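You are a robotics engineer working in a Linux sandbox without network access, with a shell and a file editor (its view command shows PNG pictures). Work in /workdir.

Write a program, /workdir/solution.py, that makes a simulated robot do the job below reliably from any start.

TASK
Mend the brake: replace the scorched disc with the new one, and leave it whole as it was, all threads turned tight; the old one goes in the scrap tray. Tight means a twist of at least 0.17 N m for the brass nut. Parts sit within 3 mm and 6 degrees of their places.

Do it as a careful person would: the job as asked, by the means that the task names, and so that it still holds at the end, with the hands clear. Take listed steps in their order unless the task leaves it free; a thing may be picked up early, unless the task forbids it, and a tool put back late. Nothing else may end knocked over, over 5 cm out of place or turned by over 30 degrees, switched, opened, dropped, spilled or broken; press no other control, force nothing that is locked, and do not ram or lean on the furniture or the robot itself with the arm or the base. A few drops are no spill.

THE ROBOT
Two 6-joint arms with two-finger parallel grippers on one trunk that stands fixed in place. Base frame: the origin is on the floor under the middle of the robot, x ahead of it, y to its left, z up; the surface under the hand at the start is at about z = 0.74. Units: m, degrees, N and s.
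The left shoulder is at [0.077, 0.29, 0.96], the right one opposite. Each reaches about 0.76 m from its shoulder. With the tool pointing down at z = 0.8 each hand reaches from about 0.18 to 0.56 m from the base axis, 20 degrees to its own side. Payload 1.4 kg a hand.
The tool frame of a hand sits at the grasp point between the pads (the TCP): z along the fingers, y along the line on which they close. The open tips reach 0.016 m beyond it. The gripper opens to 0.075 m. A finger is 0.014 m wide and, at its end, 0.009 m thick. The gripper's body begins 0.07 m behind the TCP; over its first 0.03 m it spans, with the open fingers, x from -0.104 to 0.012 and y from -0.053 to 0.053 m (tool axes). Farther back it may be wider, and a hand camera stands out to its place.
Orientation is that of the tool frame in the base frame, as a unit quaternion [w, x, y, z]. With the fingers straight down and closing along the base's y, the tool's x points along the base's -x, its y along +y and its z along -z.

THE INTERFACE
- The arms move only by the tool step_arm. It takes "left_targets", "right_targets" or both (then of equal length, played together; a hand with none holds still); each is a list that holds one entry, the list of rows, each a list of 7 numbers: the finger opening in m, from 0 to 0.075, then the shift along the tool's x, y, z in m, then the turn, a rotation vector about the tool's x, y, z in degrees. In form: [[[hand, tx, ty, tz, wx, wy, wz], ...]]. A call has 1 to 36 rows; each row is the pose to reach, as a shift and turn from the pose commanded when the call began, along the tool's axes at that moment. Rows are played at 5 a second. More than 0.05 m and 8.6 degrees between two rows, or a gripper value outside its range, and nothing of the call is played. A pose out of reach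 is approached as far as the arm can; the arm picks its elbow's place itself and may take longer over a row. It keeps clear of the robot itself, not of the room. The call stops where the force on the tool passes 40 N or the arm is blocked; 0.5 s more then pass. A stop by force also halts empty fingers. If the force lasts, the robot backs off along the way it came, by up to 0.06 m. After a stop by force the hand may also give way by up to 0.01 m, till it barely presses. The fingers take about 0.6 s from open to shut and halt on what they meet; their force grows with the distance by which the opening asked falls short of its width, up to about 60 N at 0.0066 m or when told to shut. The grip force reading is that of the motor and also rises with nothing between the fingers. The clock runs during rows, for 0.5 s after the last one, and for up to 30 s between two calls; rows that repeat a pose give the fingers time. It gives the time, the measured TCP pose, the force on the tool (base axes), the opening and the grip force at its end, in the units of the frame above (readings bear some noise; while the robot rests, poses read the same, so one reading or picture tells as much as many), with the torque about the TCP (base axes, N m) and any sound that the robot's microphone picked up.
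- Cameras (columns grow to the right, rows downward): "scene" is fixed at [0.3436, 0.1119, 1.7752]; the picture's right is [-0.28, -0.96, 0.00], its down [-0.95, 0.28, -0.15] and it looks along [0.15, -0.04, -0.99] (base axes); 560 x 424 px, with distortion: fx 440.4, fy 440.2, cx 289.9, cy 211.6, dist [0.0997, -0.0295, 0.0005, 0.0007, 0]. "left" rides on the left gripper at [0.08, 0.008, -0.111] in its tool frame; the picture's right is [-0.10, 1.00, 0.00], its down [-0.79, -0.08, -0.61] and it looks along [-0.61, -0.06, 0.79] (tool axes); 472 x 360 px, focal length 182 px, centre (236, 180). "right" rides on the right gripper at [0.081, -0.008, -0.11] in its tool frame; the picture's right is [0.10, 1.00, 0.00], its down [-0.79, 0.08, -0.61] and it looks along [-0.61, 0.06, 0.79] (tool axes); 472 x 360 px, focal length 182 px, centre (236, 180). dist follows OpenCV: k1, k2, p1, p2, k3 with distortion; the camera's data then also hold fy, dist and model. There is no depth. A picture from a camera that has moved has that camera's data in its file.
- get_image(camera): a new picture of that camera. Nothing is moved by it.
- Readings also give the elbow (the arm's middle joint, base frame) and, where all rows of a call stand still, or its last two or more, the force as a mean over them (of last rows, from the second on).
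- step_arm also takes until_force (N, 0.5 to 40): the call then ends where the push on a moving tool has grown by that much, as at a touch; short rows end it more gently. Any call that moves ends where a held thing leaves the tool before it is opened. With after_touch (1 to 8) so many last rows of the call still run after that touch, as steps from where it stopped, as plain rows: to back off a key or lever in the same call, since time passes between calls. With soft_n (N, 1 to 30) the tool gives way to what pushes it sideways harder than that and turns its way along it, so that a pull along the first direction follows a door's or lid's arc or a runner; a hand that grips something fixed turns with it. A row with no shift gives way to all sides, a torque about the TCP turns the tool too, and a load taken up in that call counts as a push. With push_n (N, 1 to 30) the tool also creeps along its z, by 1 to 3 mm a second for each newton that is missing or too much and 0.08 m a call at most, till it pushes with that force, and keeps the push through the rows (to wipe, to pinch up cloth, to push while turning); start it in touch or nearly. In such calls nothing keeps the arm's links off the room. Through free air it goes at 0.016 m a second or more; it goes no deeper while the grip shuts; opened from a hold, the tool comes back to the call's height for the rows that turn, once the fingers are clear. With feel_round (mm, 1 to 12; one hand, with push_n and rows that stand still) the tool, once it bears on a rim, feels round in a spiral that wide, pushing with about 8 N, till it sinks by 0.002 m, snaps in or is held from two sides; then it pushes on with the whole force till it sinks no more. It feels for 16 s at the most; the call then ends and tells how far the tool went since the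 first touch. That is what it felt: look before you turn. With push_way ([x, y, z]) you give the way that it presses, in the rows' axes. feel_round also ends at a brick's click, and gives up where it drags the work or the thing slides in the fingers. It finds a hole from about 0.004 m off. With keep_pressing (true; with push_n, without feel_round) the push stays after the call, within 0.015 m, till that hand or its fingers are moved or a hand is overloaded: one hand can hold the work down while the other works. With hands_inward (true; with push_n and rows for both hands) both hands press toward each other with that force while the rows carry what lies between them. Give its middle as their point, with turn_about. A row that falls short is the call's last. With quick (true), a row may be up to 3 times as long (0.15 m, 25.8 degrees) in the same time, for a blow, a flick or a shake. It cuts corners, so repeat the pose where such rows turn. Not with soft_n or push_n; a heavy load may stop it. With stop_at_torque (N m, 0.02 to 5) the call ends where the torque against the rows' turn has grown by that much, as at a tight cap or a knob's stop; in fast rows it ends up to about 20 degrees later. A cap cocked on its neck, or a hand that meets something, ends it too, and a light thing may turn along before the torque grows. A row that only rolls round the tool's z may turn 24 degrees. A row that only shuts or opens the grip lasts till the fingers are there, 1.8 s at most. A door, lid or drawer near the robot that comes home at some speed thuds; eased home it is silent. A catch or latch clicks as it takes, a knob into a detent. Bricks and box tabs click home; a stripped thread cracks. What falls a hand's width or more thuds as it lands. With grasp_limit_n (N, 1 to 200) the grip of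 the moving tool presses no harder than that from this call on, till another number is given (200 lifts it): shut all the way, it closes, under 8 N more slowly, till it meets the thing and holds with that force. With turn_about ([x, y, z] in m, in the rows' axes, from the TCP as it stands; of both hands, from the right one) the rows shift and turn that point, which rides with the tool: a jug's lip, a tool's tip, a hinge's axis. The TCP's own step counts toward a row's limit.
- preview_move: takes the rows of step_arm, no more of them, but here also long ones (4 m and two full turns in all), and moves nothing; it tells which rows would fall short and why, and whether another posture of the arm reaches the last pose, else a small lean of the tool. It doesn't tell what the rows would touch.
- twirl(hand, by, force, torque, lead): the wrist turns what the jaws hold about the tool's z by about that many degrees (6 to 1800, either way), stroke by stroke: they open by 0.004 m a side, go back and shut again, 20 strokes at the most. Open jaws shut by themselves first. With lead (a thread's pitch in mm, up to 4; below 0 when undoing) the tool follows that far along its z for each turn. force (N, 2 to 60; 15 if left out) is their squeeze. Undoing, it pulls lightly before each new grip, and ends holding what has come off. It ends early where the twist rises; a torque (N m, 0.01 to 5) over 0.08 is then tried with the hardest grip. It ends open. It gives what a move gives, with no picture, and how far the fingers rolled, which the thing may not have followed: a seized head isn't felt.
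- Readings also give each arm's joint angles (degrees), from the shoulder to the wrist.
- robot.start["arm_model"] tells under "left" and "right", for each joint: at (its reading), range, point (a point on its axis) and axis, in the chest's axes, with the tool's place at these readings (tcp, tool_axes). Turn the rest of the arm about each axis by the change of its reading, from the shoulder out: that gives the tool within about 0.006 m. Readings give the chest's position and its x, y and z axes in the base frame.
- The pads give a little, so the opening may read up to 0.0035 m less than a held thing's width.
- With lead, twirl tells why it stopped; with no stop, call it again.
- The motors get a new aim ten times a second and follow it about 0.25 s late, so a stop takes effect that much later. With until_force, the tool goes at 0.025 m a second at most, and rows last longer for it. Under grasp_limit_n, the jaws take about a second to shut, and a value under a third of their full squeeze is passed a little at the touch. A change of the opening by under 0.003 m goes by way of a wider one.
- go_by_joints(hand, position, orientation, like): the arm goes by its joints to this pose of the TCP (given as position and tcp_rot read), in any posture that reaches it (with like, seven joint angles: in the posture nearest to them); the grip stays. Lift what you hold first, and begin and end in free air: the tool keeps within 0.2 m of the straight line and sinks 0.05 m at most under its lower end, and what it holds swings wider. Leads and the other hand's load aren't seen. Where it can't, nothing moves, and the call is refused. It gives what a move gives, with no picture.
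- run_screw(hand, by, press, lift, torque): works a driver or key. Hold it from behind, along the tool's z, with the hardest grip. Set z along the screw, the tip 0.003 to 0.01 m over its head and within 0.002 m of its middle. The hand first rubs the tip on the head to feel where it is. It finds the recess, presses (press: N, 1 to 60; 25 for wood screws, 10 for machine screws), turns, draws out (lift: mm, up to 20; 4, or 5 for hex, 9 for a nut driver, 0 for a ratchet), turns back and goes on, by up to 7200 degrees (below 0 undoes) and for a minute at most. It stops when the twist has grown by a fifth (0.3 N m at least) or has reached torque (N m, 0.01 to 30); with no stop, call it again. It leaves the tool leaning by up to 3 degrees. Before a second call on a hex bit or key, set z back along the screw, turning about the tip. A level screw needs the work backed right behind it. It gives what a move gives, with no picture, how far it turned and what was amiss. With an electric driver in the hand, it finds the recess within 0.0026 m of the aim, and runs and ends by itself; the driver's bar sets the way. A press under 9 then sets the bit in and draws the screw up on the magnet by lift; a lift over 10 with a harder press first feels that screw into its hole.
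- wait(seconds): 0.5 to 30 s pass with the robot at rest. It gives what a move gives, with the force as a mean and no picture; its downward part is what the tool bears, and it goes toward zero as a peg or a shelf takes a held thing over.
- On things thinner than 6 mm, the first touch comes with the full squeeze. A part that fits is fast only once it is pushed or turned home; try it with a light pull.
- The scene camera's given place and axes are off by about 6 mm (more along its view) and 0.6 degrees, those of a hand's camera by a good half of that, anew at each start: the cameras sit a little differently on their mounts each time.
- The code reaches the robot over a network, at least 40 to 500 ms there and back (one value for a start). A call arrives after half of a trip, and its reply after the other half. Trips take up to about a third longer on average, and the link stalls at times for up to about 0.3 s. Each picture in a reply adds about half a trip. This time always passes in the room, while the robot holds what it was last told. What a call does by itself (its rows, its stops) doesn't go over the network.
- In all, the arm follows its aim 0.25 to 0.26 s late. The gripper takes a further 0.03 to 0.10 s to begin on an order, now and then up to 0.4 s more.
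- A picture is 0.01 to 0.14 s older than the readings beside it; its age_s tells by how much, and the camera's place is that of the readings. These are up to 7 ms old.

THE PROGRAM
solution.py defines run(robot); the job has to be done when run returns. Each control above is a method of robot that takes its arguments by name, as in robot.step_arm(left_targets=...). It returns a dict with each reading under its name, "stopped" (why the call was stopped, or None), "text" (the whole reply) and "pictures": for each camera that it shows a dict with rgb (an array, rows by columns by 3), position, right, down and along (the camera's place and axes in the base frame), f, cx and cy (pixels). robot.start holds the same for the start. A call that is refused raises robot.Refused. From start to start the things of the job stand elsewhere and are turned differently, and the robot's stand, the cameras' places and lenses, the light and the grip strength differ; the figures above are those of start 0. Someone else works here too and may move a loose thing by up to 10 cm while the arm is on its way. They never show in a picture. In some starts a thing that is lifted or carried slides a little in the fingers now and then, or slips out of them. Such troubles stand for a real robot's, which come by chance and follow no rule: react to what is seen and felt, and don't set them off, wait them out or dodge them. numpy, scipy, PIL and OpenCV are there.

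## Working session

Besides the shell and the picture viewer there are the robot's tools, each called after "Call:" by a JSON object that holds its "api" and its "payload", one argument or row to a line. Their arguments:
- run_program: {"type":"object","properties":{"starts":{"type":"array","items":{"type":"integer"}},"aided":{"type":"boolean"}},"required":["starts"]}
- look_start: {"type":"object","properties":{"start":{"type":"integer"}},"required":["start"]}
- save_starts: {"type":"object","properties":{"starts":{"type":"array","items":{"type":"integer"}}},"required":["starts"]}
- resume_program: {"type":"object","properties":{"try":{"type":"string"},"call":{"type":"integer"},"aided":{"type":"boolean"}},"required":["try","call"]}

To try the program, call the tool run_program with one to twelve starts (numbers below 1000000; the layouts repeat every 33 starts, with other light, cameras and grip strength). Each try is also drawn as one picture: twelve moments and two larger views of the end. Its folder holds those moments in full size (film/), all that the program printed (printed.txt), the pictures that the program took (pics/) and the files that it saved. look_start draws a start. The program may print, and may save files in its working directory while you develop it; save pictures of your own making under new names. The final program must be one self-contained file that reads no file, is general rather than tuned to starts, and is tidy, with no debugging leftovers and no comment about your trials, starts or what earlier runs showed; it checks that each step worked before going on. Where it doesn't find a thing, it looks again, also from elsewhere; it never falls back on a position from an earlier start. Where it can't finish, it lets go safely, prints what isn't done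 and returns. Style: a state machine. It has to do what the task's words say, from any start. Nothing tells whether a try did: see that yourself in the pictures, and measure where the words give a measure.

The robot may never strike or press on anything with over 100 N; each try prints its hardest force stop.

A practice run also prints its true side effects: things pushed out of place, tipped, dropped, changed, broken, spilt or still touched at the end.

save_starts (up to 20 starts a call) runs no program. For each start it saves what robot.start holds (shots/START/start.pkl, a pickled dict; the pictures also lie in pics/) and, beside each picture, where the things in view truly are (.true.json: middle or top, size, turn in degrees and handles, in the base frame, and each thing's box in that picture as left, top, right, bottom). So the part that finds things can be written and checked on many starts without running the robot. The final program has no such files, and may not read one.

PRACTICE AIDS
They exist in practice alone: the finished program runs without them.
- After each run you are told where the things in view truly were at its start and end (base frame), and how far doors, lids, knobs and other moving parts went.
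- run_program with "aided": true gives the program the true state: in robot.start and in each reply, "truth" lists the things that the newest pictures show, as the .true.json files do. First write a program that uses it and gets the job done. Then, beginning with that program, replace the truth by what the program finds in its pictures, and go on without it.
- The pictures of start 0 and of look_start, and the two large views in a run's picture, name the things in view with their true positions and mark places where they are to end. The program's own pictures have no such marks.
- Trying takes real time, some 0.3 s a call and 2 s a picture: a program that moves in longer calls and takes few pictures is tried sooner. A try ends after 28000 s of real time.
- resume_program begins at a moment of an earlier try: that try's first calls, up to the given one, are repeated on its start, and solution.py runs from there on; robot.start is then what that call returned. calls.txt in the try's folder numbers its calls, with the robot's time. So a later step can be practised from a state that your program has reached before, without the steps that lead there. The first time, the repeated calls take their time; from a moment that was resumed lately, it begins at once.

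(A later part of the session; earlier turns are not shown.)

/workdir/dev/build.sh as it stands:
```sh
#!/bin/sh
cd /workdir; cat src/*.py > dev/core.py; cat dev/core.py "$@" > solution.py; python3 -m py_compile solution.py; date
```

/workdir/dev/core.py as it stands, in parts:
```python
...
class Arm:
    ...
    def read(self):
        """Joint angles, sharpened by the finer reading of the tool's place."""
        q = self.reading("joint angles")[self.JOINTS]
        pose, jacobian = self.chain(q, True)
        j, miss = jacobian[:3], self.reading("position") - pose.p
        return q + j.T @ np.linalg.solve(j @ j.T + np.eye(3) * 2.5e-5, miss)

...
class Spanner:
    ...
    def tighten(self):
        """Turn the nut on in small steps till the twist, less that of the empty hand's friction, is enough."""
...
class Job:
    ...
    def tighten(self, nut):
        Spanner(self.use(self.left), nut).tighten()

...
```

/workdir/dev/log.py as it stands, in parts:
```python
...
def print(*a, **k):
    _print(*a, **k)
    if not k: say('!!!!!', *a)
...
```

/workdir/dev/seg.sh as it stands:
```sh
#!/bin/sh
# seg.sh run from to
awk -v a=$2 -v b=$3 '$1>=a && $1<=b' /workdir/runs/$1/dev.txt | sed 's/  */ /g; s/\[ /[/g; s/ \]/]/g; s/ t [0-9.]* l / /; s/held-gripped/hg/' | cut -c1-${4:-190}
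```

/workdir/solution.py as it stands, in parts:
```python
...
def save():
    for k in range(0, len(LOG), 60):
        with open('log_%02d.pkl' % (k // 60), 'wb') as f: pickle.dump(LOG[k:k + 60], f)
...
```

```bash
cd /workdir; python3 - <<'E'
import glob,re
for d in sorted(glob.glob('runs/03[24]_*')):
    t=open(d+'/dev.txt').read(); tw=[]
    for seg in t.split('===== ')[1:]:
        if seg.startswith('tighten') and '!!!!!' not in seg:
            m=[float(x) for x in re.findall(r'tighten<tighten.* Mz (\S+)',seg)]; tw.append(round(m[-1]-m[0],2))
    print(d[-3:],tw,'clicks',len(re.findall(r'heard: [^|\n]*(?:click|snap)',t)),'other sounds',sorted(set(re.findall(r'heard: ([^|\n]{0,22})',t))), end=' | ')
E
echo; n=$(grep "not on its stud" runs/034_start355/dev.txt | cut -d' ' -f1); awk -v n=$n '$1<=n+30' runs/034_start355/dev.txt | grep -E "!!!!!|regain| hunt [a-z ]* (True|False)|truth.*N [0-9 ]* y[-0-9]* t|=====" | tail -n 14 | sed 's/  */ /g; s/fits \[.*\]//' | cut -c1-130; dev/seg.sh 034_start355 $((n-3)) $n 150
```

```text
315 [0.38, 0.32, 0.28] clicks 1 other sounds ['pop', 'snap'] | 332 [0.36, 0.33, 0.29] clicks 1 other sounds ['pop', 'snap'] | 343 [0.33, 0.29, 0.29] clicks 1 other sounds ['pop', 'snap'] | 346 [0.35, 0.27, 0.33] clicks 1 other sounds ['pop', 'snap'] | 348 [0.28, 0.34, 0.31] clicks 1 other sounds ['pop', 'snap'] | 353 [0.29, 0.27, 0.29] clicks 1 other sounds ['pop', 'snap'] | 359 [0.34, 0.34, 0.28] clicks 1 other sounds ['pop', 'snap'] | 376 [] clicks 0 other sounds [] | 347 [0.29, 0.29, 0.32] clicks 1 other sounds ['pop', 'snap'] | 349 [0.3, 0.28, 0.29] clicks 1 other sounds ['pop', 'snap'] | 350 [0.28, 0.37, 0.27] clicks 1 other sounds ['pop', 'snap'] | 351 [0.28, 0.27, 0.31] clicks 1 other sounds ['pop', 'snap'] | 352 [0.29, 0.32, 0.28] clicks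 1 other sounds ['pop', 'snap'] | 354 [0.33, 0.34, 0.3] clicks 1 other sounds ['pop', 'snap'] | 355 [0.28, 0.31, 0.3] clicks 1 other sounds ['pop', 'snap'] | 356 [0.33, 0.32, 0.32] clicks 1 other sounds ['pop', 'snap'] | 357 [0.29, 0.34, 0.32] clicks 1 other sounds ['pop', 'snap'] | 358 [0.32, 0.32, 0.28] clicks 1 other sounds ['pop', 'snap'] | 360 [0.33, 0.27, 0.33] clicks 1 other sounds ['pop', 'snap'] | 361 [0.35, 0.29, 0.32] clicks 1 other sounds ['pop', 'snap'] | 
145 !!!!! unscrew: the left arm was stopped: stopped in row 5 (left hand): the held thing left the tool; the commanded pose is now
150 ===== hunt nut real 660
152 truth N 544 210 798 y-90 | N 491 243 800 y60 t45
158 hunt nut True 4 views 336  519.2 334.4 786.6 y0.2 t173.7
166 hunt nut True 4 views 1980  494.5 239.8 784.7 y-0.3 t1.5
166 regain nut upset False fitted True
166 ===== unscrew nut real 725
168 !!!!! unscrew: a nut is not on its stud
169 ===== hunt nut real 742
177 hunt nut True 4 views 336  505.2 239.4 785.2 y-1.2 t30.6
177 regain nut upset True fitted False
177 ===== stand_up nut real 767
190 truth N 489 243 839 y61 t44
192 truth N 449 339 793 y78 t12
165 views_round<hunt [517.5 338.6 856.2] y-76 [-0.5 -0.1 -1.1 0.2 0. -0.] F [-7.5, -1.1, -2.0] Mz 0.04 op 0.0746 0.0 
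166 hunt nut True 4 views 1980 fits [0.43 0.45 0.45 0.45 0.45 0.46] 494.5 239.8 784.7 y-0.3 t1.5
166 regain nut upset False fitted True
166 ===== unscrew nut real 725
167 stand_round<undo [493.3 240.7 842.2] y-108 [0.2 -1.4 -1.1 0.1 -0.1 -0.3] F [2.1, -0.5, 2.0] Mz 0.02 op 0.044 0.0 
168 see brake ok q [0.52] 511.4 205.6 740.0 y-0.3 t0.7
168 sits nut q 0.29 rise -1.5 tilt 0.0 count 1.0
168 sits nut q 0.31 rise -1.7 tilt 0.0 count 1.0
168 !!!!! unscrew: a nut is not on its stud
```

```bash
cd /workdir; dev/build.sh; cp solution.py final_0312.py; wc -l solution.py; awk 'length>120' solution.py; grep -n -i -E "open\(|pickle|truth|print\(|start [0-9]|TODO|debug|# [a-z]" solution.py; python3 -m pyflakes solution.py 2>&1 | head; python3 - <<'E'
import ast,re
s=open('/workdir/solution.py').read(); t=ast.parse(s)
names=[n.name for n in ast.walk(t) if isinstance(n,(ast.FunctionDef,ast.ClassDef))]+[x.id for n in t.body if isinstance(n,ast.Assign) for tg in n.targets for x in ast.walk(tg) if isinstance(x,ast.Name)]
print('unused:',[n for n in names if len(re.findall(r'\b'+n+r'\b',s))<2 and not n.startswith('__')])
E
```

```text
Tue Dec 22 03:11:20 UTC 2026
1821 solution.py
707:# The tilts and yaws in which a part that has fallen may come to rest.
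1640:        print("Not done: " + "; ".join(left) if left else "The brake is mended.")
1646:            print(f"{state.__name__}: {trouble}")
1667:                print(f"recover: {trouble}")
python3.13: No module named pyflakes
unused: []
```

Call:
{"api": "run_program", "payload": {
  "starts": [400,403,406,409,412,415,418,421,424,427,431,434],
  "aided": false
}}

```text
start 400: the program ran to its end; ended at 1831 s after 646 calls; force stops 0; side effects: none; picture: runs/035_start400/film.png
truly, at the start (base frame, m): new disc middle [0.475, 0.186, 0.744], turned 154.0 degrees; end plate middle [0.505, 0.06, 0.788], turned -90.0 degrees; brass nut middle [0.544, 0.06, 0.798], turned -90.0 degrees; brass nut middle [0.486, 0.094, 0.798], turned -90.0 degrees; brass nut middle [0.486, 0.026, 0.798], turned -90.0 degrees; scrap tray top [0.516, -0.119, 0.744], turned -113.0 degrees; scrap tray middle [0.516, -0.119, 0.754], turned -113.0 degrees; brake body middle [0.505, 0.06, 0.767], turned -90.0 degrees
truly, at the end (base frame, m): end plate middle [0.505, 0.061, 0.788], turned -91.0 degrees; brass nut middle [0.544, 0.06, 0.798], turned -78.0 degrees; brass nut middle [0.486, 0.095, 0.798], turned -7.0 degrees; brass nut middle [0.484, 0.027, 0.798], turned 16.0 degrees; scorched disc middle [0.514, -0.118, 0.748], turned -76.0 degrees; scrap tray top [0.516, -0.119, 0.744], turned -113.0 degrees; steel cycloid disc middle [0.434, -0.499, 0.744], turned -55.0 degrees; bronze cycloid disc middle [0.434, -0.599, 0.744], turned -75.0 degrees; output flange middle [0.535, -0.48, 0.769], turned -80.0 degrees; brake body middle [0.505, 0.06, 0.767], turned -91.0 degrees; eccentric cam middle [0.525, -0.55, 0.744], turned 20.0 degrees;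 eccentric cam middle [0.525, -0.61, 0.744], turned -50.0 degrees
The brake is mended.

start 403: the program ran to its end; ended at 2039 s after 714 calls; force stops 0; side effects: none; picture: runs/035_start403/film.png
truly, at the start (base frame, m): new disc middle [0.431, -0.027, 0.744], turned 50.0 degrees; end plate middle [0.505, 0.11, 0.788], turned -90.0 degrees; brass nut middle [0.544, 0.11, 0.798], turned -90.0 degrees; brass nut middle [0.486, 0.144, 0.798], turned -90.0 degrees; brass nut middle [0.486, 0.076, 0.798], turned -90.0 degrees; scrap tray top [0.528, -0.162, 0.744], turned 162.0 degrees; brake body middle [0.505, 0.11, 0.767], turned -90.0 degrees; scrap tray middle [0.528, -0.162, 0.754], turned 162.0 degrees
truly, at the end (base frame, m): end plate middle [0.506, 0.11, 0.788], turned -91.0 degrees; brass nut middle [0.545, 0.109, 0.798], turned -68.0 degrees; brass nut middle [0.487, 0.144, 0.798], turned 25.0 degrees; brass nut middle [0.486, 0.076, 0.798], turned -86.0 degrees; scorched disc middle [0.525, -0.162, 0.748], turned -97.0 degrees; scrap tray top [0.528, -0.162, 0.744], turned 162.0 degrees; steel cycloid disc middle [0.434, -0.449, 0.744], turned -55.0 degrees; bronze cycloid disc middle [0.435, -0.549, 0.744], turned -75.0 degrees; output flange middle [0.535, -0.43, 0.769], turned -80.0 degrees; eccentric cam middle [0.525, -0.5, 0.744], turned 20.0 degrees; brake body middle [0.506, 0.11, 0.767], turned -91.0 degrees; eccentric cam middle [0.525, -0.56, 0.744], turned -50.0 degrees
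truly, parts that move: door lever turns from 0 (shut) to 40 (open) degrees: -0 at the start, -0 to -0 on the way, -0 at the end
The brake is mended.

start 406: the program ran to its end; ended at 1622 s after 622 calls; force stops 0; side effects: none; picture: runs/035_start406/film.png
truly, at the start (base frame, m): new disc middle [0.348, 0.017, 0.744], turned -86.0 degrees; end plate middle [0.455, 0.16, 0.788], turned -90.0 degrees; brass nut middle [0.494, 0.16, 0.798], turned -90.0 degrees; brass nut middle [0.436, 0.194, 0.798], turned -90.0 degrees; brass nut middle [0.436, 0.126, 0.798], turned -90.0 degrees; scrap tray top [0.397, -0.13, 0.744], turned -55.0 degrees; scrap tray middle [0.397, -0.13, 0.754], turned -55.0 degrees; brake body middle [0.455, 0.16, 0.767], turned -90.0 degrees; steel cycloid disc middle [0.384, -0.399, 0.744], turned -55.0 degrees; output flange middle [0.485, -0.38, 0.769], turned -80.0 degrees
truly, at the end (base frame, m): end plate middle [0.455, 0.16, 0.788], turned -91.0 degrees; brass nut middle [0.494, 0.16, 0.798], turned 13.0 degrees; brass nut middle [0.436, 0.194, 0.798], turned 17.0 degrees; brass nut middle [0.435, 0.127, 0.798], turned 23.0 degrees; scorched disc middle [0.4, -0.129, 0.748], turned -85.0 degrees; scrap tray top [0.397, -0.131, 0.744], turned -55.0 degrees; steel cycloid disc middle [0.384, -0.399, 0.744], turned -55.0 degrees; bronze cycloid disc middle [0.385, -0.499, 0.744], turned -75.0 degrees; brake body middle [0.455, 0.16, 0.767], turned -91.0 degrees; output flange middle [0.485, -0.38, 0.769], turned -80.0 degrees; eccentric cam middle [0.475, -0.45, 0.744], turned 20.0 degrees; eccentric cam middle [0.475, -0.51, 0.744], turned -50.0 degrees; reducer base middle [0.445, -0.65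, 0.761], turned -90.0 degrees; scrap tray middle [0.397, -0.131, 0.754], turned -55.0 degrees; reducer cover middle [0.59, -0.47, 0.75], turned -86.0 degrees
The brake is mended.

start 409: the program ran to its end; ended at 1938 s after 672 calls; force stops 0; side effects: none; picture: runs/035_start409/film.png
truly, at the start (base frame, m): new disc middle [0.446, 0.167, 0.744], turned -5.0 degrees; end plate middle [0.555, 0.16, 0.788], turned -90.0 degrees; brass nut middle [0.594, 0.16, 0.798], turned -90.0 degrees; brass nut middle [0.535, 0.194, 0.798], turned -90.0 degrees; brass nut middle [0.535, 0.126, 0.798], turned -90.0 degrees; scrap tray top [0.498, -0.026, 0.744], turned 106.0 degrees; scrap tray middle [0.498, -0.026, 0.754], turned 106.0 degrees; brake body middle [0.555, 0.16, 0.767], turned -90.0 degrees
truly, at the end (base frame, m): end plate middle [0.556, 0.16, 0.788], turned -93.0 degrees; brass nut middle [0.595, 0.158, 0.798], turned -90.0 degrees; brass nut middle [0.538, 0.195, 0.798], turned 18.0 degrees; brass nut middle [0.535, 0.127, 0.798], turned -45.0 degrees; scorched disc middle [0.5, -0.024, 0.748], turned -69.0 degrees; scrap tray top [0.498, -0.026, 0.744], turned 106.0 degrees; bronze cycloid disc middle [0.485, -0.499, 0.744], turned -75.0 degrees; brake body middle [0.556, 0.16, 0.767], turned -93.0 degrees; output flange middle [0.585, -0.38, 0.769], turned -80.0 degrees; eccentric cam middle [0.575, -0.51, 0.744], turned -50.0 degrees
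The brake is mended.

start 412: the program ran to its end; ended at 2100 s after 771 calls; force stops 0; side effects: none; picture: runs/035_start412/film.png
truly, at the start (base frame, m): new disc middle [0.64, 0.056, 0.744], turned -151.0 degrees; end plate middle [0.555, 0.16, 0.788], turned -90.0 degrees; brass nut middle [0.594, 0.16, 0.798], turned -90.0 degrees; brass nut middle [0.535, 0.194, 0.798], turned -90.0 degrees; brass nut middle [0.535, 0.126, 0.798], turned -90.0 degrees; scrap tray top [0.541, -0.152, 0.744], turned -72.0 degrees; brake body middle [0.555, 0.16, 0.767], turned -90.0 degrees; scrap tray middle [0.541, -0.152, 0.754], turned -72.0 degrees
truly, at the end (base frame, m): end plate middle [0.558, 0.16, 0.788], turned -92.0 degrees; brass nut middle [0.596, 0.159, 0.798], turned -58.0 degrees; brass nut middle [0.539, 0.195, 0.798], turned 18.0 degrees; brass nut middle [0.537, 0.128, 0.798], turned -38.0 degrees; scorched disc middle [0.54, -0.154, 0.748], turned -91.0 degrees; scrap tray top [0.541, -0.152, 0.744], turned -72.0 degrees; steel cycloid disc middle [0.484, -0.399, 0.744], turned -55.0 degrees; bronze cycloid disc middle [0.485, -0.499, 0.744], turned -75.0 degrees; brake body middle [0.557, 0.161, 0.767], turned -92.0 degrees; output flange middle [0.585, -0.38, 0.769], turned -80.0 degrees; eccentric cam middle [0.575, -0.45, 0.744], turned 20.0 degrees; eccentric cam middle [0.575, -0.51, 0.744], turned -50.0 degrees
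truly, parts that move: door lever turns from 0 (shut) to 40 (open) degrees: -0 at the start, -0 to -0 on the way, -0 at the end
start: the nut is not where it was
The brake is mended.

start 415: the program ran to its end; ended at 1539 s after 610 calls; force stops 0; side effects: none; picture: runs/035_start415/film.png
truly, at the start (base frame, m): new disc middle [0.412, -0.106, 0.744], turned -99.0 degrees; end plate middle [0.505, 0.16, 0.788], turned -90.0 degrees; brass nut middle [0.544, 0.16, 0.798], turned -90.0 degrees; brass nut middle [0.486, 0.194, 0.798], turned -90.0 degrees; brass nut middle [0.486, 0.126, 0.798], turned -90.0 degrees; scrap tray top [0.538, -0.068, 0.744], turned 28.0 degrees; brake body middle [0.505, 0.16, 0.767], turned -90.0 degrees; scrap tray middle [0.538, -0.068, 0.754], turned 28.0 degrees; steel cycloid disc middle [0.434, -0.399, 0.744], turned -55.0 degrees; door lever middle [0.139, 0.622, 1.021], turned to -0.0 degrees (shut 0.0, open 40.0)
truly, at the end (base frame, m): end plate middle [0.504, 0.16, 0.788], turned -89.0 degrees; brass nut middle [0.544, 0.16, 0.798], turned -1.0 degrees; brass nut middle [0.485, 0.194, 0.798], turned 20.0 degrees; brass nut middle [0.486, 0.126, 0.798], turned 18.0 degrees; scorched disc middle [0.539, -0.066, 0.748], turned -70.0 degrees; scrap tray top [0.537, -0.068, 0.744], turned 28.0 degrees; steel cycloid disc middle [0.434, -0.399, 0.744], turned -55.0 degrees; bronze cycloid disc middle [0.435, -0.499, 0.744], turned -75.0 degrees; brake body middle [0.505, 0.16, 0.767], turned -89.0 degrees; output flange middle [0.535, -0.38, 0.769], turned -80.0 degrees; eccentric cam middle [0.525, -0.45, 0.744], turned 20.0 degrees; eccentric cam middle [0.525, -0.51, 0.744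], turned -50.0 degrees; reducer base middle [0.495, -0.65, 0.761], turned -90.0 degrees
truly, parts that move: door lever turns from 0 (shut) to 40 (open) degrees: -0 at the start, -0 to -0 on the way, -0 at the end
The brake is mended.

start 418: the program ran to its end; ended at 1402 s after 620 calls; force stops 0; side effects: none; picture: runs/035_start418/film.png
truly, at the start (base frame, m): new disc middle [0.308, 0.044, 0.744], turned -37.0 degrees; end plate middle [0.405, 0.16, 0.788], turned -90.0 degrees; brass nut middle [0.444, 0.16, 0.798], turned -90.0 degrees; brass nut middle [0.386, 0.194, 0.798], turned -90.0 degrees; brass nut middle [0.386, 0.126, 0.798], turned -90.0 degrees; scrap tray top [0.463, -0.08, 0.744], turned -86.0 degrees; scrap tray middle [0.463, -0.08, 0.754], turned -86.0 degrees; brake body middle [0.405, 0.16, 0.767], turned -90.0 degrees; output flange middle [0.435, -0.38, 0.769], turned -80.0 degrees; steel cycloid disc middle [0.334, -0.399, 0.744], turned -55.0 degrees
truly, at the end (base frame, m): end plate middle [0.405, 0.161, 0.788], turned -90.0 degrees; brass nut middle [0.444, 0.161, 0.798], turned 17.0 degrees; brass nut middle [0.386, 0.194, 0.798], turned 23.0 degrees; brass nut middle [0.386, 0.126, 0.798], turned 11.0 degrees; scorched disc middle [0.464, -0.079, 0.748], turned -74.0 degrees; scrap tray top [0.463, -0.08, 0.744], turned -86.0 degrees; steel cycloid disc middle [0.334, -0.399, 0.744], turned -55.0 degrees; bronze cycloid disc middle [0.335, -0.499, 0.744], turned -75.0 degrees; output flange middle [0.435, -0.38, 0.769], turned -80.0 degrees; brake body middle [0.405, 0.16, 0.767], turned -90.0 degrees; eccentric cam middle [0.425, -0.45, 0.744], turned 20.0 degrees; eccentric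 cam middle [0.425, -0.51, 0.744], turned -50.0 degrees; reducer base middle [0.395, -0.65, 0.761], turned -90.0 degrees; reducer cover middle [0.54, -0.47, 0.75], turned -86.0 degrees; ball bearing middle [0.525, -0.61, 0.745], turned 180.0 degrees; brake leaflet middle [0.685, 0.278, 0.873], turned -108.0 degrees
The brake is mended.

start 421: the program ran to its end; ended at 1521 s after 633 calls; force stops 0; side effects: none; picture: runs/035_start421/film.png
truly, at the start (base frame, m): new disc middle [0.538, 0.087, 0.744], turned -167.0 degrees; end plate middle [0.505, 0.21, 0.788], turned -90.0 degrees; brass nut middle [0.544, 0.21, 0.798], turned -90.0 degrees; brass nut middle [0.486, 0.244, 0.798], turned -90.0 degrees; brass nut middle [0.486, 0.176, 0.798], turned -90.0 degrees; scrap tray top [0.464, -0.05, 0.744], turned -88.0 degrees; scrap tray middle [0.464, -0.05, 0.754], turned -88.0 degrees; brake body middle [0.505, 0.21, 0.767], turned -90.0 degrees; steel cycloid disc middle [0.434, -0.349, 0.744], turned -55.0 degrees; door lever middle [0.139, 0.672, 1.021], turned to -0.0 degrees (shut 0.0, open 40.0); output flange middle [0.535, -0.33, 0.769], turned -80.0 degrees
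truly, at the end (base frame, m): end plate middle [0.505, 0.209, 0.788], turned -89.0 degrees; brass nut middle [0.544, 0.209, 0.798], turned -54.0 degrees; brass nut middle [0.486, 0.243, 0.798], turned 19.0 degrees; brass nut middle [0.486, 0.176, 0.798], turned 19.0 degrees; scorched disc middle [0.466, -0.047, 0.748], turned -72.0 degrees; scrap tray top [0.464, -0.05, 0.744], turned -88.0 degrees; bronze cycloid disc middle [0.435, -0.449, 0.744], turned -75.0 degrees; steel cycloid disc middle [0.434, -0.349, 0.744], turned -55.0 degrees; brake body middle [0.505, 0.209, 0.767], turned -90.0 degrees; eccentric cam middle [0.525, -0.46, 0.744], turned -50.0 degrees; output flange middle [0.535, -0.33, 0.769], turned -80.0 degrees; door lever middle [0.139, 0.672, 1.021], turned to -0.0 degrees (shut 0.0, open 40.0); reducer base middle [0.495, -0.6, 0.761], turned -90.0 degrees
truly, parts that move: door lever turns from 0 (shut) to 40 (open) degrees: -0 at the start, -0 to -0 on the way, -0 at the end
The brake is mended.

start 424: the program ran to its end; ended at 1768 s after 666 calls; force stops 0; side effects: none; picture: runs/035_start424/film.png
truly, at the start (base frame, m): new disc middle [0.456, -0.076, 0.744], turned -3.0 degrees; end plate middle [0.505, 0.11, 0.788], turned -90.0 degrees; brass nut middle [0.544, 0.11, 0.798], turned -90.0 degrees; brass nut middle [0.486, 0.144, 0.798], turned -90.0 degrees; brass nut middle [0.486, 0.076, 0.798], turned -90.0 degrees; scrap tray top [0.597, -0.169, 0.744], turned -65.0 degrees; brake body middle [0.505, 0.11, 0.767], turned -90.0 degrees; scrap tray middle [0.597, -0.169, 0.754], turned -65.0 degrees; steel cycloid disc middle [0.434, -0.449, 0.744], turned -55.0 degrees; output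 flange middle [0.535, -0.43, 0.769], turned -80.0 degrees
truly, at the end (base frame, m): end plate middle [0.505, 0.11, 0.788], turned -91.0 degrees; brass nut middle [0.544, 0.109, 0.798], turned -36.0 degrees; brass nut middle [0.486, 0.144, 0.798], turned 20.0 degrees; brass nut middle [0.485, 0.077, 0.798], turned 22.0 degrees; scorched disc middle [0.596, -0.17, 0.748], turned -99.0 degrees; scrap tray top [0.597, -0.169, 0.744], turned -65.0 degrees; steel cycloid disc middle [0.434, -0.449, 0.744], turned -55.0 degrees; bronze cycloid disc middle [0.435, -0.549, 0.744], turned -75.0 degrees; brake body middle [0.505, 0.11, 0.767], turned -91.0 degrees; output flange middle [0.535, -0.43, 0.769], turned -80.0 degrees; eccentric cam middle [0.525, -0.5, 0.744], turned 20.0 degrees; eccentric cam middle [0.525, -0.56, 0.744], turned -50.0 degrees
truly, parts that move: door lever turns from 0 (shut) to 40 (open) degrees: -0 at the start, -0 to -0 on the way, -0 at the end
The brake is mended.

start 427: the program ran to its end; ended at 1625 s after 669 calls; force stops 0; side effects: none; picture: runs/035_start427/film.png
truly, at the start (base frame, m): new disc middle [0.434, -0.212, 0.744], turned -104.0 degrees; end plate middle [0.505, 0.11, 0.788], turned -90.0 degrees; brass nut middle [0.544, 0.11, 0.798], turned -90.0 degrees; brass nut middle [0.486, 0.144, 0.798], turned -90.0 degrees; brass nut middle [0.486, 0.076, 0.798], turned -90.0 degrees; scrap tray top [0.542, -0.054, 0.744], turned -68.0 degrees; brake body middle [0.505, 0.11, 0.767], turned -90.0 degrees; scrap tray middle [0.542, -0.054, 0.754], turned -68.0 degrees
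truly, at the end (base frame, m): end plate middle [0.505, 0.111, 0.788], turned -91.0 degrees; brass nut middle [0.544, 0.11, 0.798], turned -43.0 degrees; brass nut middle [0.486, 0.145, 0.798], turned 22.0 degrees; brass nut middle [0.485, 0.077, 0.798], turned 22.0 degrees; scorched disc middle [0.541, -0.053, 0.748], turned -69.0 degrees; scrap tray top [0.542, -0.054, 0.744], turned -68.0 degrees; steel cycloid disc middle [0.434, -0.449, 0.744], turned -55.0 degrees; bronze cycloid disc middle [0.435, -0.549, 0.744], turned -75.0 degrees; output flange middle [0.535, -0.43, 0.769], turned -80.0 degrees; brake body middle [0.505, 0.111, 0.767], turned -91.0 degrees; eccentric cam middle [0.525, -0.5, 0.744], turned 20.0 degrees; eccentric cam middle [0.525, -0.56, 0.744], turned -50.0 degrees; reducer base middle [0.495, -0.7, 0.761], turned -90.0 degrees
truly, parts that move: door lever turns from 0 (shut) to 40 (open) degrees: -0 at the start, -0 to -0 on the way, -0 at the end
The brake is mended.

start 431: the program ran to its end; ended at 1817 s after 726 calls; force stops 0; side effects: none; picture: runs/035_start431/film.png
truly, at the start (base frame, m): new disc middle [0.551, -0.043, 0.744], turned -157.0 degrees; end plate middle [0.505, 0.06, 0.788], turned -90.0 degrees; brass nut middle [0.544, 0.06, 0.798], turned -90.0 degrees; brass nut middle [0.486, 0.094, 0.798], turned -90.0 degrees; brass nut middle [0.486, 0.026, 0.798], turned -90.0 degrees; scrap tray top [0.483, -0.165, 0.744], turned -166.0 degrees; scrap tray middle [0.483, -0.165, 0.754], turned -166.0 degrees; brake body middle [0.505, 0.06, 0.767], turned -90.0 degrees
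truly, at the end (base frame, m): end plate middle [0.506, 0.062, 0.788], turned -92.0 degrees; brass nut middle [0.545, 0.06, 0.798], turned -79.0 degrees; brass nut middle [0.487, 0.095, 0.798], turned -42.0 degrees; brass nut middle [0.485, 0.028, 0.798], turned -26.0 degrees; scorched disc middle [0.483, -0.166, 0.748], turned -95.0 degrees; scrap tray top [0.483, -0.165, 0.744], turned -166.0 degrees; steel cycloid disc middle [0.434, -0.499, 0.744], turned -55.0 degrees; bronze cycloid disc middle [0.434, -0.599, 0.744], turned -75.0 degrees; output flange middle [0.535, -0.48, 0.769], turned -80.0 degrees; brake body middle [0.506, 0.061, 0.767], turned -92.0 degrees; eccentric cam middle [0.525, -0.55, 0.744], turned 20.0 degrees; eccentric cam middle [0.525, -0.61, 0.744], turned -50.0 degrees; scrap tray middle [0.483, -0.165, 0.754], turned -166.0 degrees
truly, parts that move: door lever turns from 0 (shut) to 40 (open) degrees: -0 at the start, -0 to -0 on the way, -0 at the end
The brake is mended.

start 434: the program ran to its end; ended at 1370 s after 598 calls; force stops 0; side effects: none; picture: runs/035_start434/film.png
truly, at the start (base frame, m): new disc middle [0.402, 0.104, 0.744], turned -139.0 degrees; end plate middle [0.455, 0.21, 0.788], turned -90.0 degrees; brass nut middle [0.494, 0.21, 0.798], turned -90.0 degrees; brass nut middle [0.436, 0.244, 0.798], turned -90.0 degrees; brass nut middle [0.436, 0.176, 0.798], turned -90.0 degrees; scrap tray top [0.42, -0.038, 0.744], turned -107.0 degrees; scrap tray middle [0.42, -0.038, 0.754], turned -107.0 degrees; brake body middle [0.455, 0.21, 0.767], turned -90.0 degrees; steel cycloid disc middle [0.384, -0.349, 0.744], turned -55.0 degrees
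truly, at the end (base frame, m): end plate middle [0.454, 0.211, 0.788], turned -91.0 degrees; brass nut middle [0.494, 0.21, 0.798], turned 25.0 degrees; brass nut middle [0.436, 0.245, 0.798], turned 22.0 degrees; brass nut middle [0.434, 0.177, 0.798], turned 24.0 degrees; scorched disc middle [0.422, -0.037, 0.748], turned -76.0 degrees; scrap tray top [0.42, -0.038, 0.744], turned -107.0 degrees; bronze cycloid disc middle [0.385, -0.449, 0.744], turned -75.0 degrees; steel cycloid disc middle [0.384, -0.349, 0.744], turned -55.0 degrees; brake body middle [0.455, 0.21, 0.767], turned -91.0 degrees; eccentric cam middle [0.475, -0.46, 0.744], turned -50.0 degrees; output flange middle [0.485, -0.33, 0.769], turned -80.0 degrees; reducer base middle [0.445, -0.6, 0.761], turned -90.0 degrees; reducer cover middle [0.59, -0.42, 0.75], turned -86.0 degrees; scrap tray middle [0.42, -0.038, 0.754], turned -107.0 degrees; ball bearing middle [0.575, -0.56, 0.745], turned 180.0 degrees
The brake is mended.
```

```bash
cd /workdir; cmp solution.py final_0312.py && echo same; ls runs/035_start412; head -c 600 runs/035_start412/calls.txt; echo; ls runs/035_start412/pics | wc -l; ls runs/035_start412/film; grep -h -i -c "blocked\|force on the tool" runs/035_*/calls.txt | tr '\n' ' '
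```

```text
same
calls.txt
film
film.png
pics
printed.txt
solution.py
1 5.2 s step_arm
2 8.0 s step_arm
3 8.2 s get_image
4 14.0 s step_arm
5 14.3 s get_image
6 20.3 s step_arm
7 20.5 s get_image
8 24.6 s step_arm
9 25.0 s get_image
10 28.6 s step_arm
11 28.9 s get_image
12 34.4 s step_arm
13 34.6 s get_image
14 38.7 s step_arm
15 39.0 s get_image
16 42.7 s step_arm
17 43.0 s get_image
18 48.1 s step_arm
19 48.4 s get_image
20 52.2 s step_arm
21 52.5 s get_image
22 56.2 s step_arm
23 56.5 s get_image
24 59.8 s step_arm
25 60.0 s get_image
26 67.6 s step_arm
27 67.9 s get_image
28 70.0 s step_arm
29 70.3 s get_image
30 72.1 s step_arm
31 75.0 s step_arm
32 76.2 s
426
00_0s.png
01_56s.png
02_119s.png
03_177s.png
04_302s.png
05_473s.png
06_730s.png
07_956s.png
08_1186s.png
09_1391s.png
10_1722s.png
11_2100s.png
0 0 0 0 0 0 0 0 0 0 0 0 
```

View /workdir/runs/035_start412/film.png

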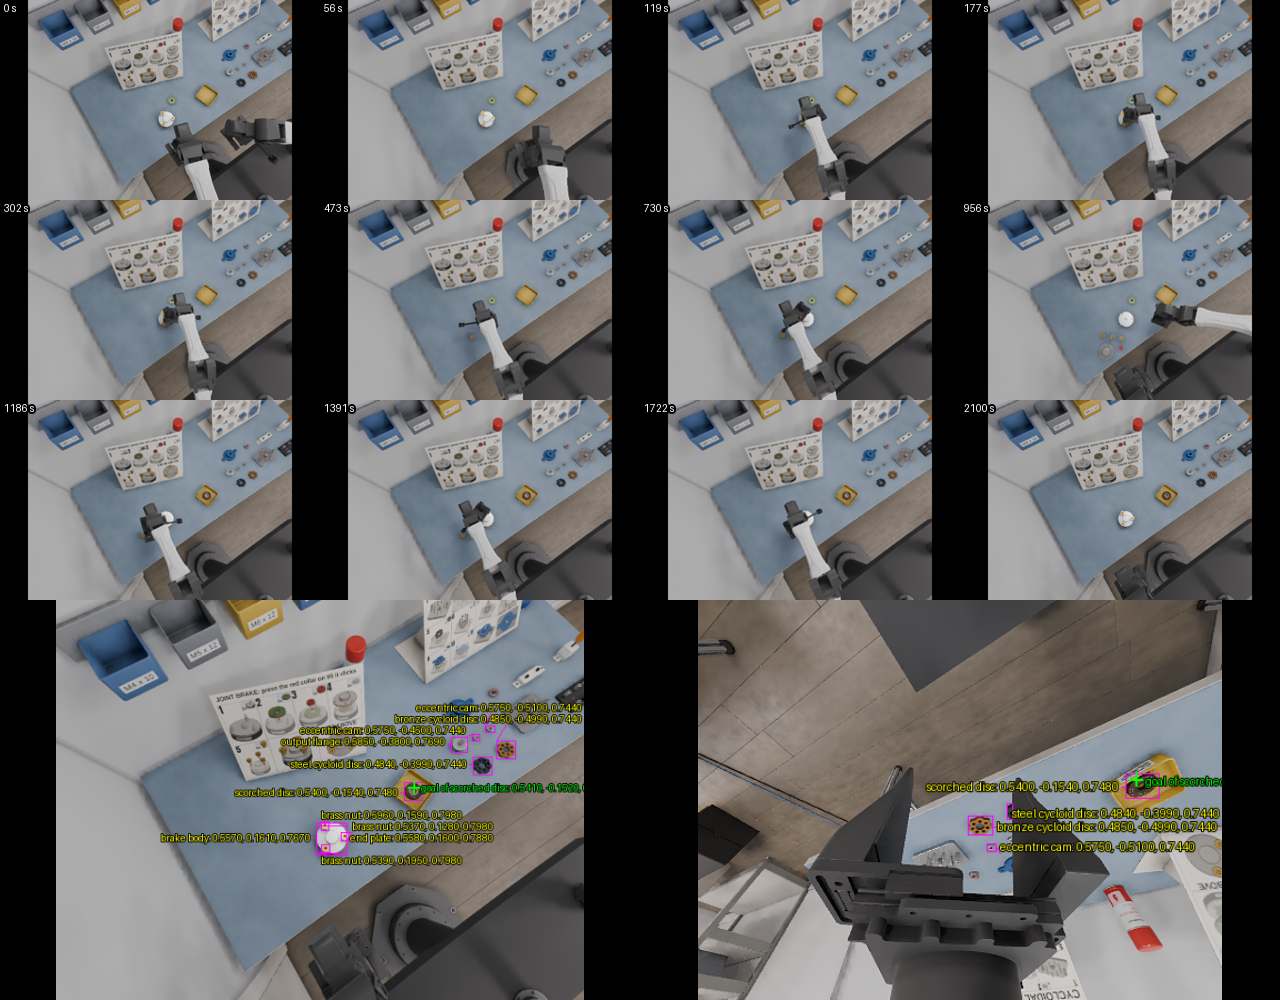

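```bash
cd /workdir && cmp solution.py final_0312.py && echo same && wc -l solution.py && ls runs | tail -15 && ls runs/035_start400 runs/035_start400/film && cat runs/035_start412/printed.txt
```

```text
same
1821 solution.py
034_start358
034_start360
034_start361
035_start400
035_start403
035_start406
035_start409
035_start412
035_start415
035_start418
035_start421
035_start424
035_start427
035_start431
035_start434
runs/035_start400:
calls.txt
film
film.png
pics
printed.txt
solution.py

runs/035_start400/film:
00_0s.png
01_47s.png
02_117s.png
03_180s.png
04_268s.png
05_421s.png
06_593s.png
07_918s.png
08_1077s.png
09_1271s.png
10_1571s.png
11_1831s.png
start: the nut is not where it was
The brake is mended.
```

```bash
cd /workdir && for d in runs/035_start*; do echo "== $d"; cat $d/printed.txt | tail -8; ls $d/pics | wc -l; done
```

```text
== runs/035_start400
The brake is mended.
348
== runs/035_start403
The brake is mended.
390
== runs/035_start406
The brake is mended.
346
== runs/035_start409
The brake is mended.
360
== runs/035_start412
start: the nut is not where it was
The brake is mended.
426
== runs/035_start415
The brake is mended.
332
== runs/035_start418
The brake is mended.
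336
== runs/035_start421
The brake is mended.
340
== runs/035_start424
The brake is mended.
368
== runs/035_start427
The brake is mended.
368
== runs/035_start431
The brake is mended.
382
== runs/035_start434
The brake is mended.
330
```

```bash
cd /workdir && python3 -c "
from PIL import Image, ImageDraw
import glob
ds=sorted(glob.glob('runs/035_start*'))
ims=[]
for d in ds:
    f=sorted(glob.glob(d+'/film/11_*.png'))[0]
    im=Image.open(f).convert('RGB'); print(d,im.size)
    ImageDraw.Draw(im).text((4,4),d[-3:],fill=(255,255,0))
    ims.append(im)
w,h=ims[0].size
for k in range(2):
    M=Image.new('RGB',(w*3,h*2))
    for i,im in enumerate(ims[k*6:k*6+6]): M.paste(im,((i%3)*w,(i//3)*h))
    M.save(f'/tmp/end_{k}.png'); print(M.size)
"; ls runs/035_start412/pics | head -30; head -40 runs/035_start412/calls.txt; grep -n "is not where it was" solution.py
```

```text
runs/035_start400 (640, 400)
runs/035_start403 (640, 400)
runs/035_start406 (640, 400)
runs/035_start409 (640, 400)
runs/035_start412 (640, 400)
runs/035_start415 (640, 400)
runs/035_start418 (640, 400)
runs/035_start421 (640, 400)
runs/035_start424 (640, 400)
runs/035_start427 (640, 400)
runs/035_start431 (640, 400)
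runs/035_start434 (640, 400)
(1920, 800)
(1920, 800)
000_left.json
000_left.png
000_right.json
000_right.png
000_scene.json
000_scene.png
004_left.json
004_left.png
007_left.json
007_left.png
010_left.json
010_left.png
012_left.json
012_left.png
015_left.json
015_left.png
018_left.json
018_left.png
020_left.json
020_left.png
023_left.json
023_left.png
026_left.json
026_left.png
028_left.json
028_left.png
031_left.json
031_left.png
033_left.json
033_left.png
1 5.2 s step_arm
2 8.0 s step_arm
3 8.2 s get_image
4 14.0 s step_arm
5 14.3 s get_image
6 20.3 s step_arm
7 20.5 s get_image
8 24.6 s step_arm
9 25.0 s get_image
10 28.6 s step_arm
11 28.9 s get_image
12 34.4 s step_arm
13 34.6 s get_image
14 38.7 s step_arm
15 39.0 s get_image
16 42.7 s step_arm
17 43.0 s get_image
18 48.1 s step_arm
19 48.4 s get_image
20 52.2 s step_arm
21 52.5 s get_image
22 56.2 s step_arm
23 56.5 s get_image
24 59.8 s step_arm
25 60.0 s get_image
26 67.6 s step_arm
27 67.9 s get_image
28 70.0 s step_arm
29 70.3 s get_image
30 72.1 s step_arm
31 75.0 s step_arm
32 76.2 s step_arm
33 81.4 s step_arm
34 88.2 s step_arm
35 88.5 s get_image
36 91.0 s step_arm
37 97.0 s step_arm
38 103.4 s step_arm
39 103.7 s get_image
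40 106.5 s step_arm
873:        """Note that a part is not where it was thought to be."""
1177:            raise Trouble(f"the {thing.name} is not where it was")
```

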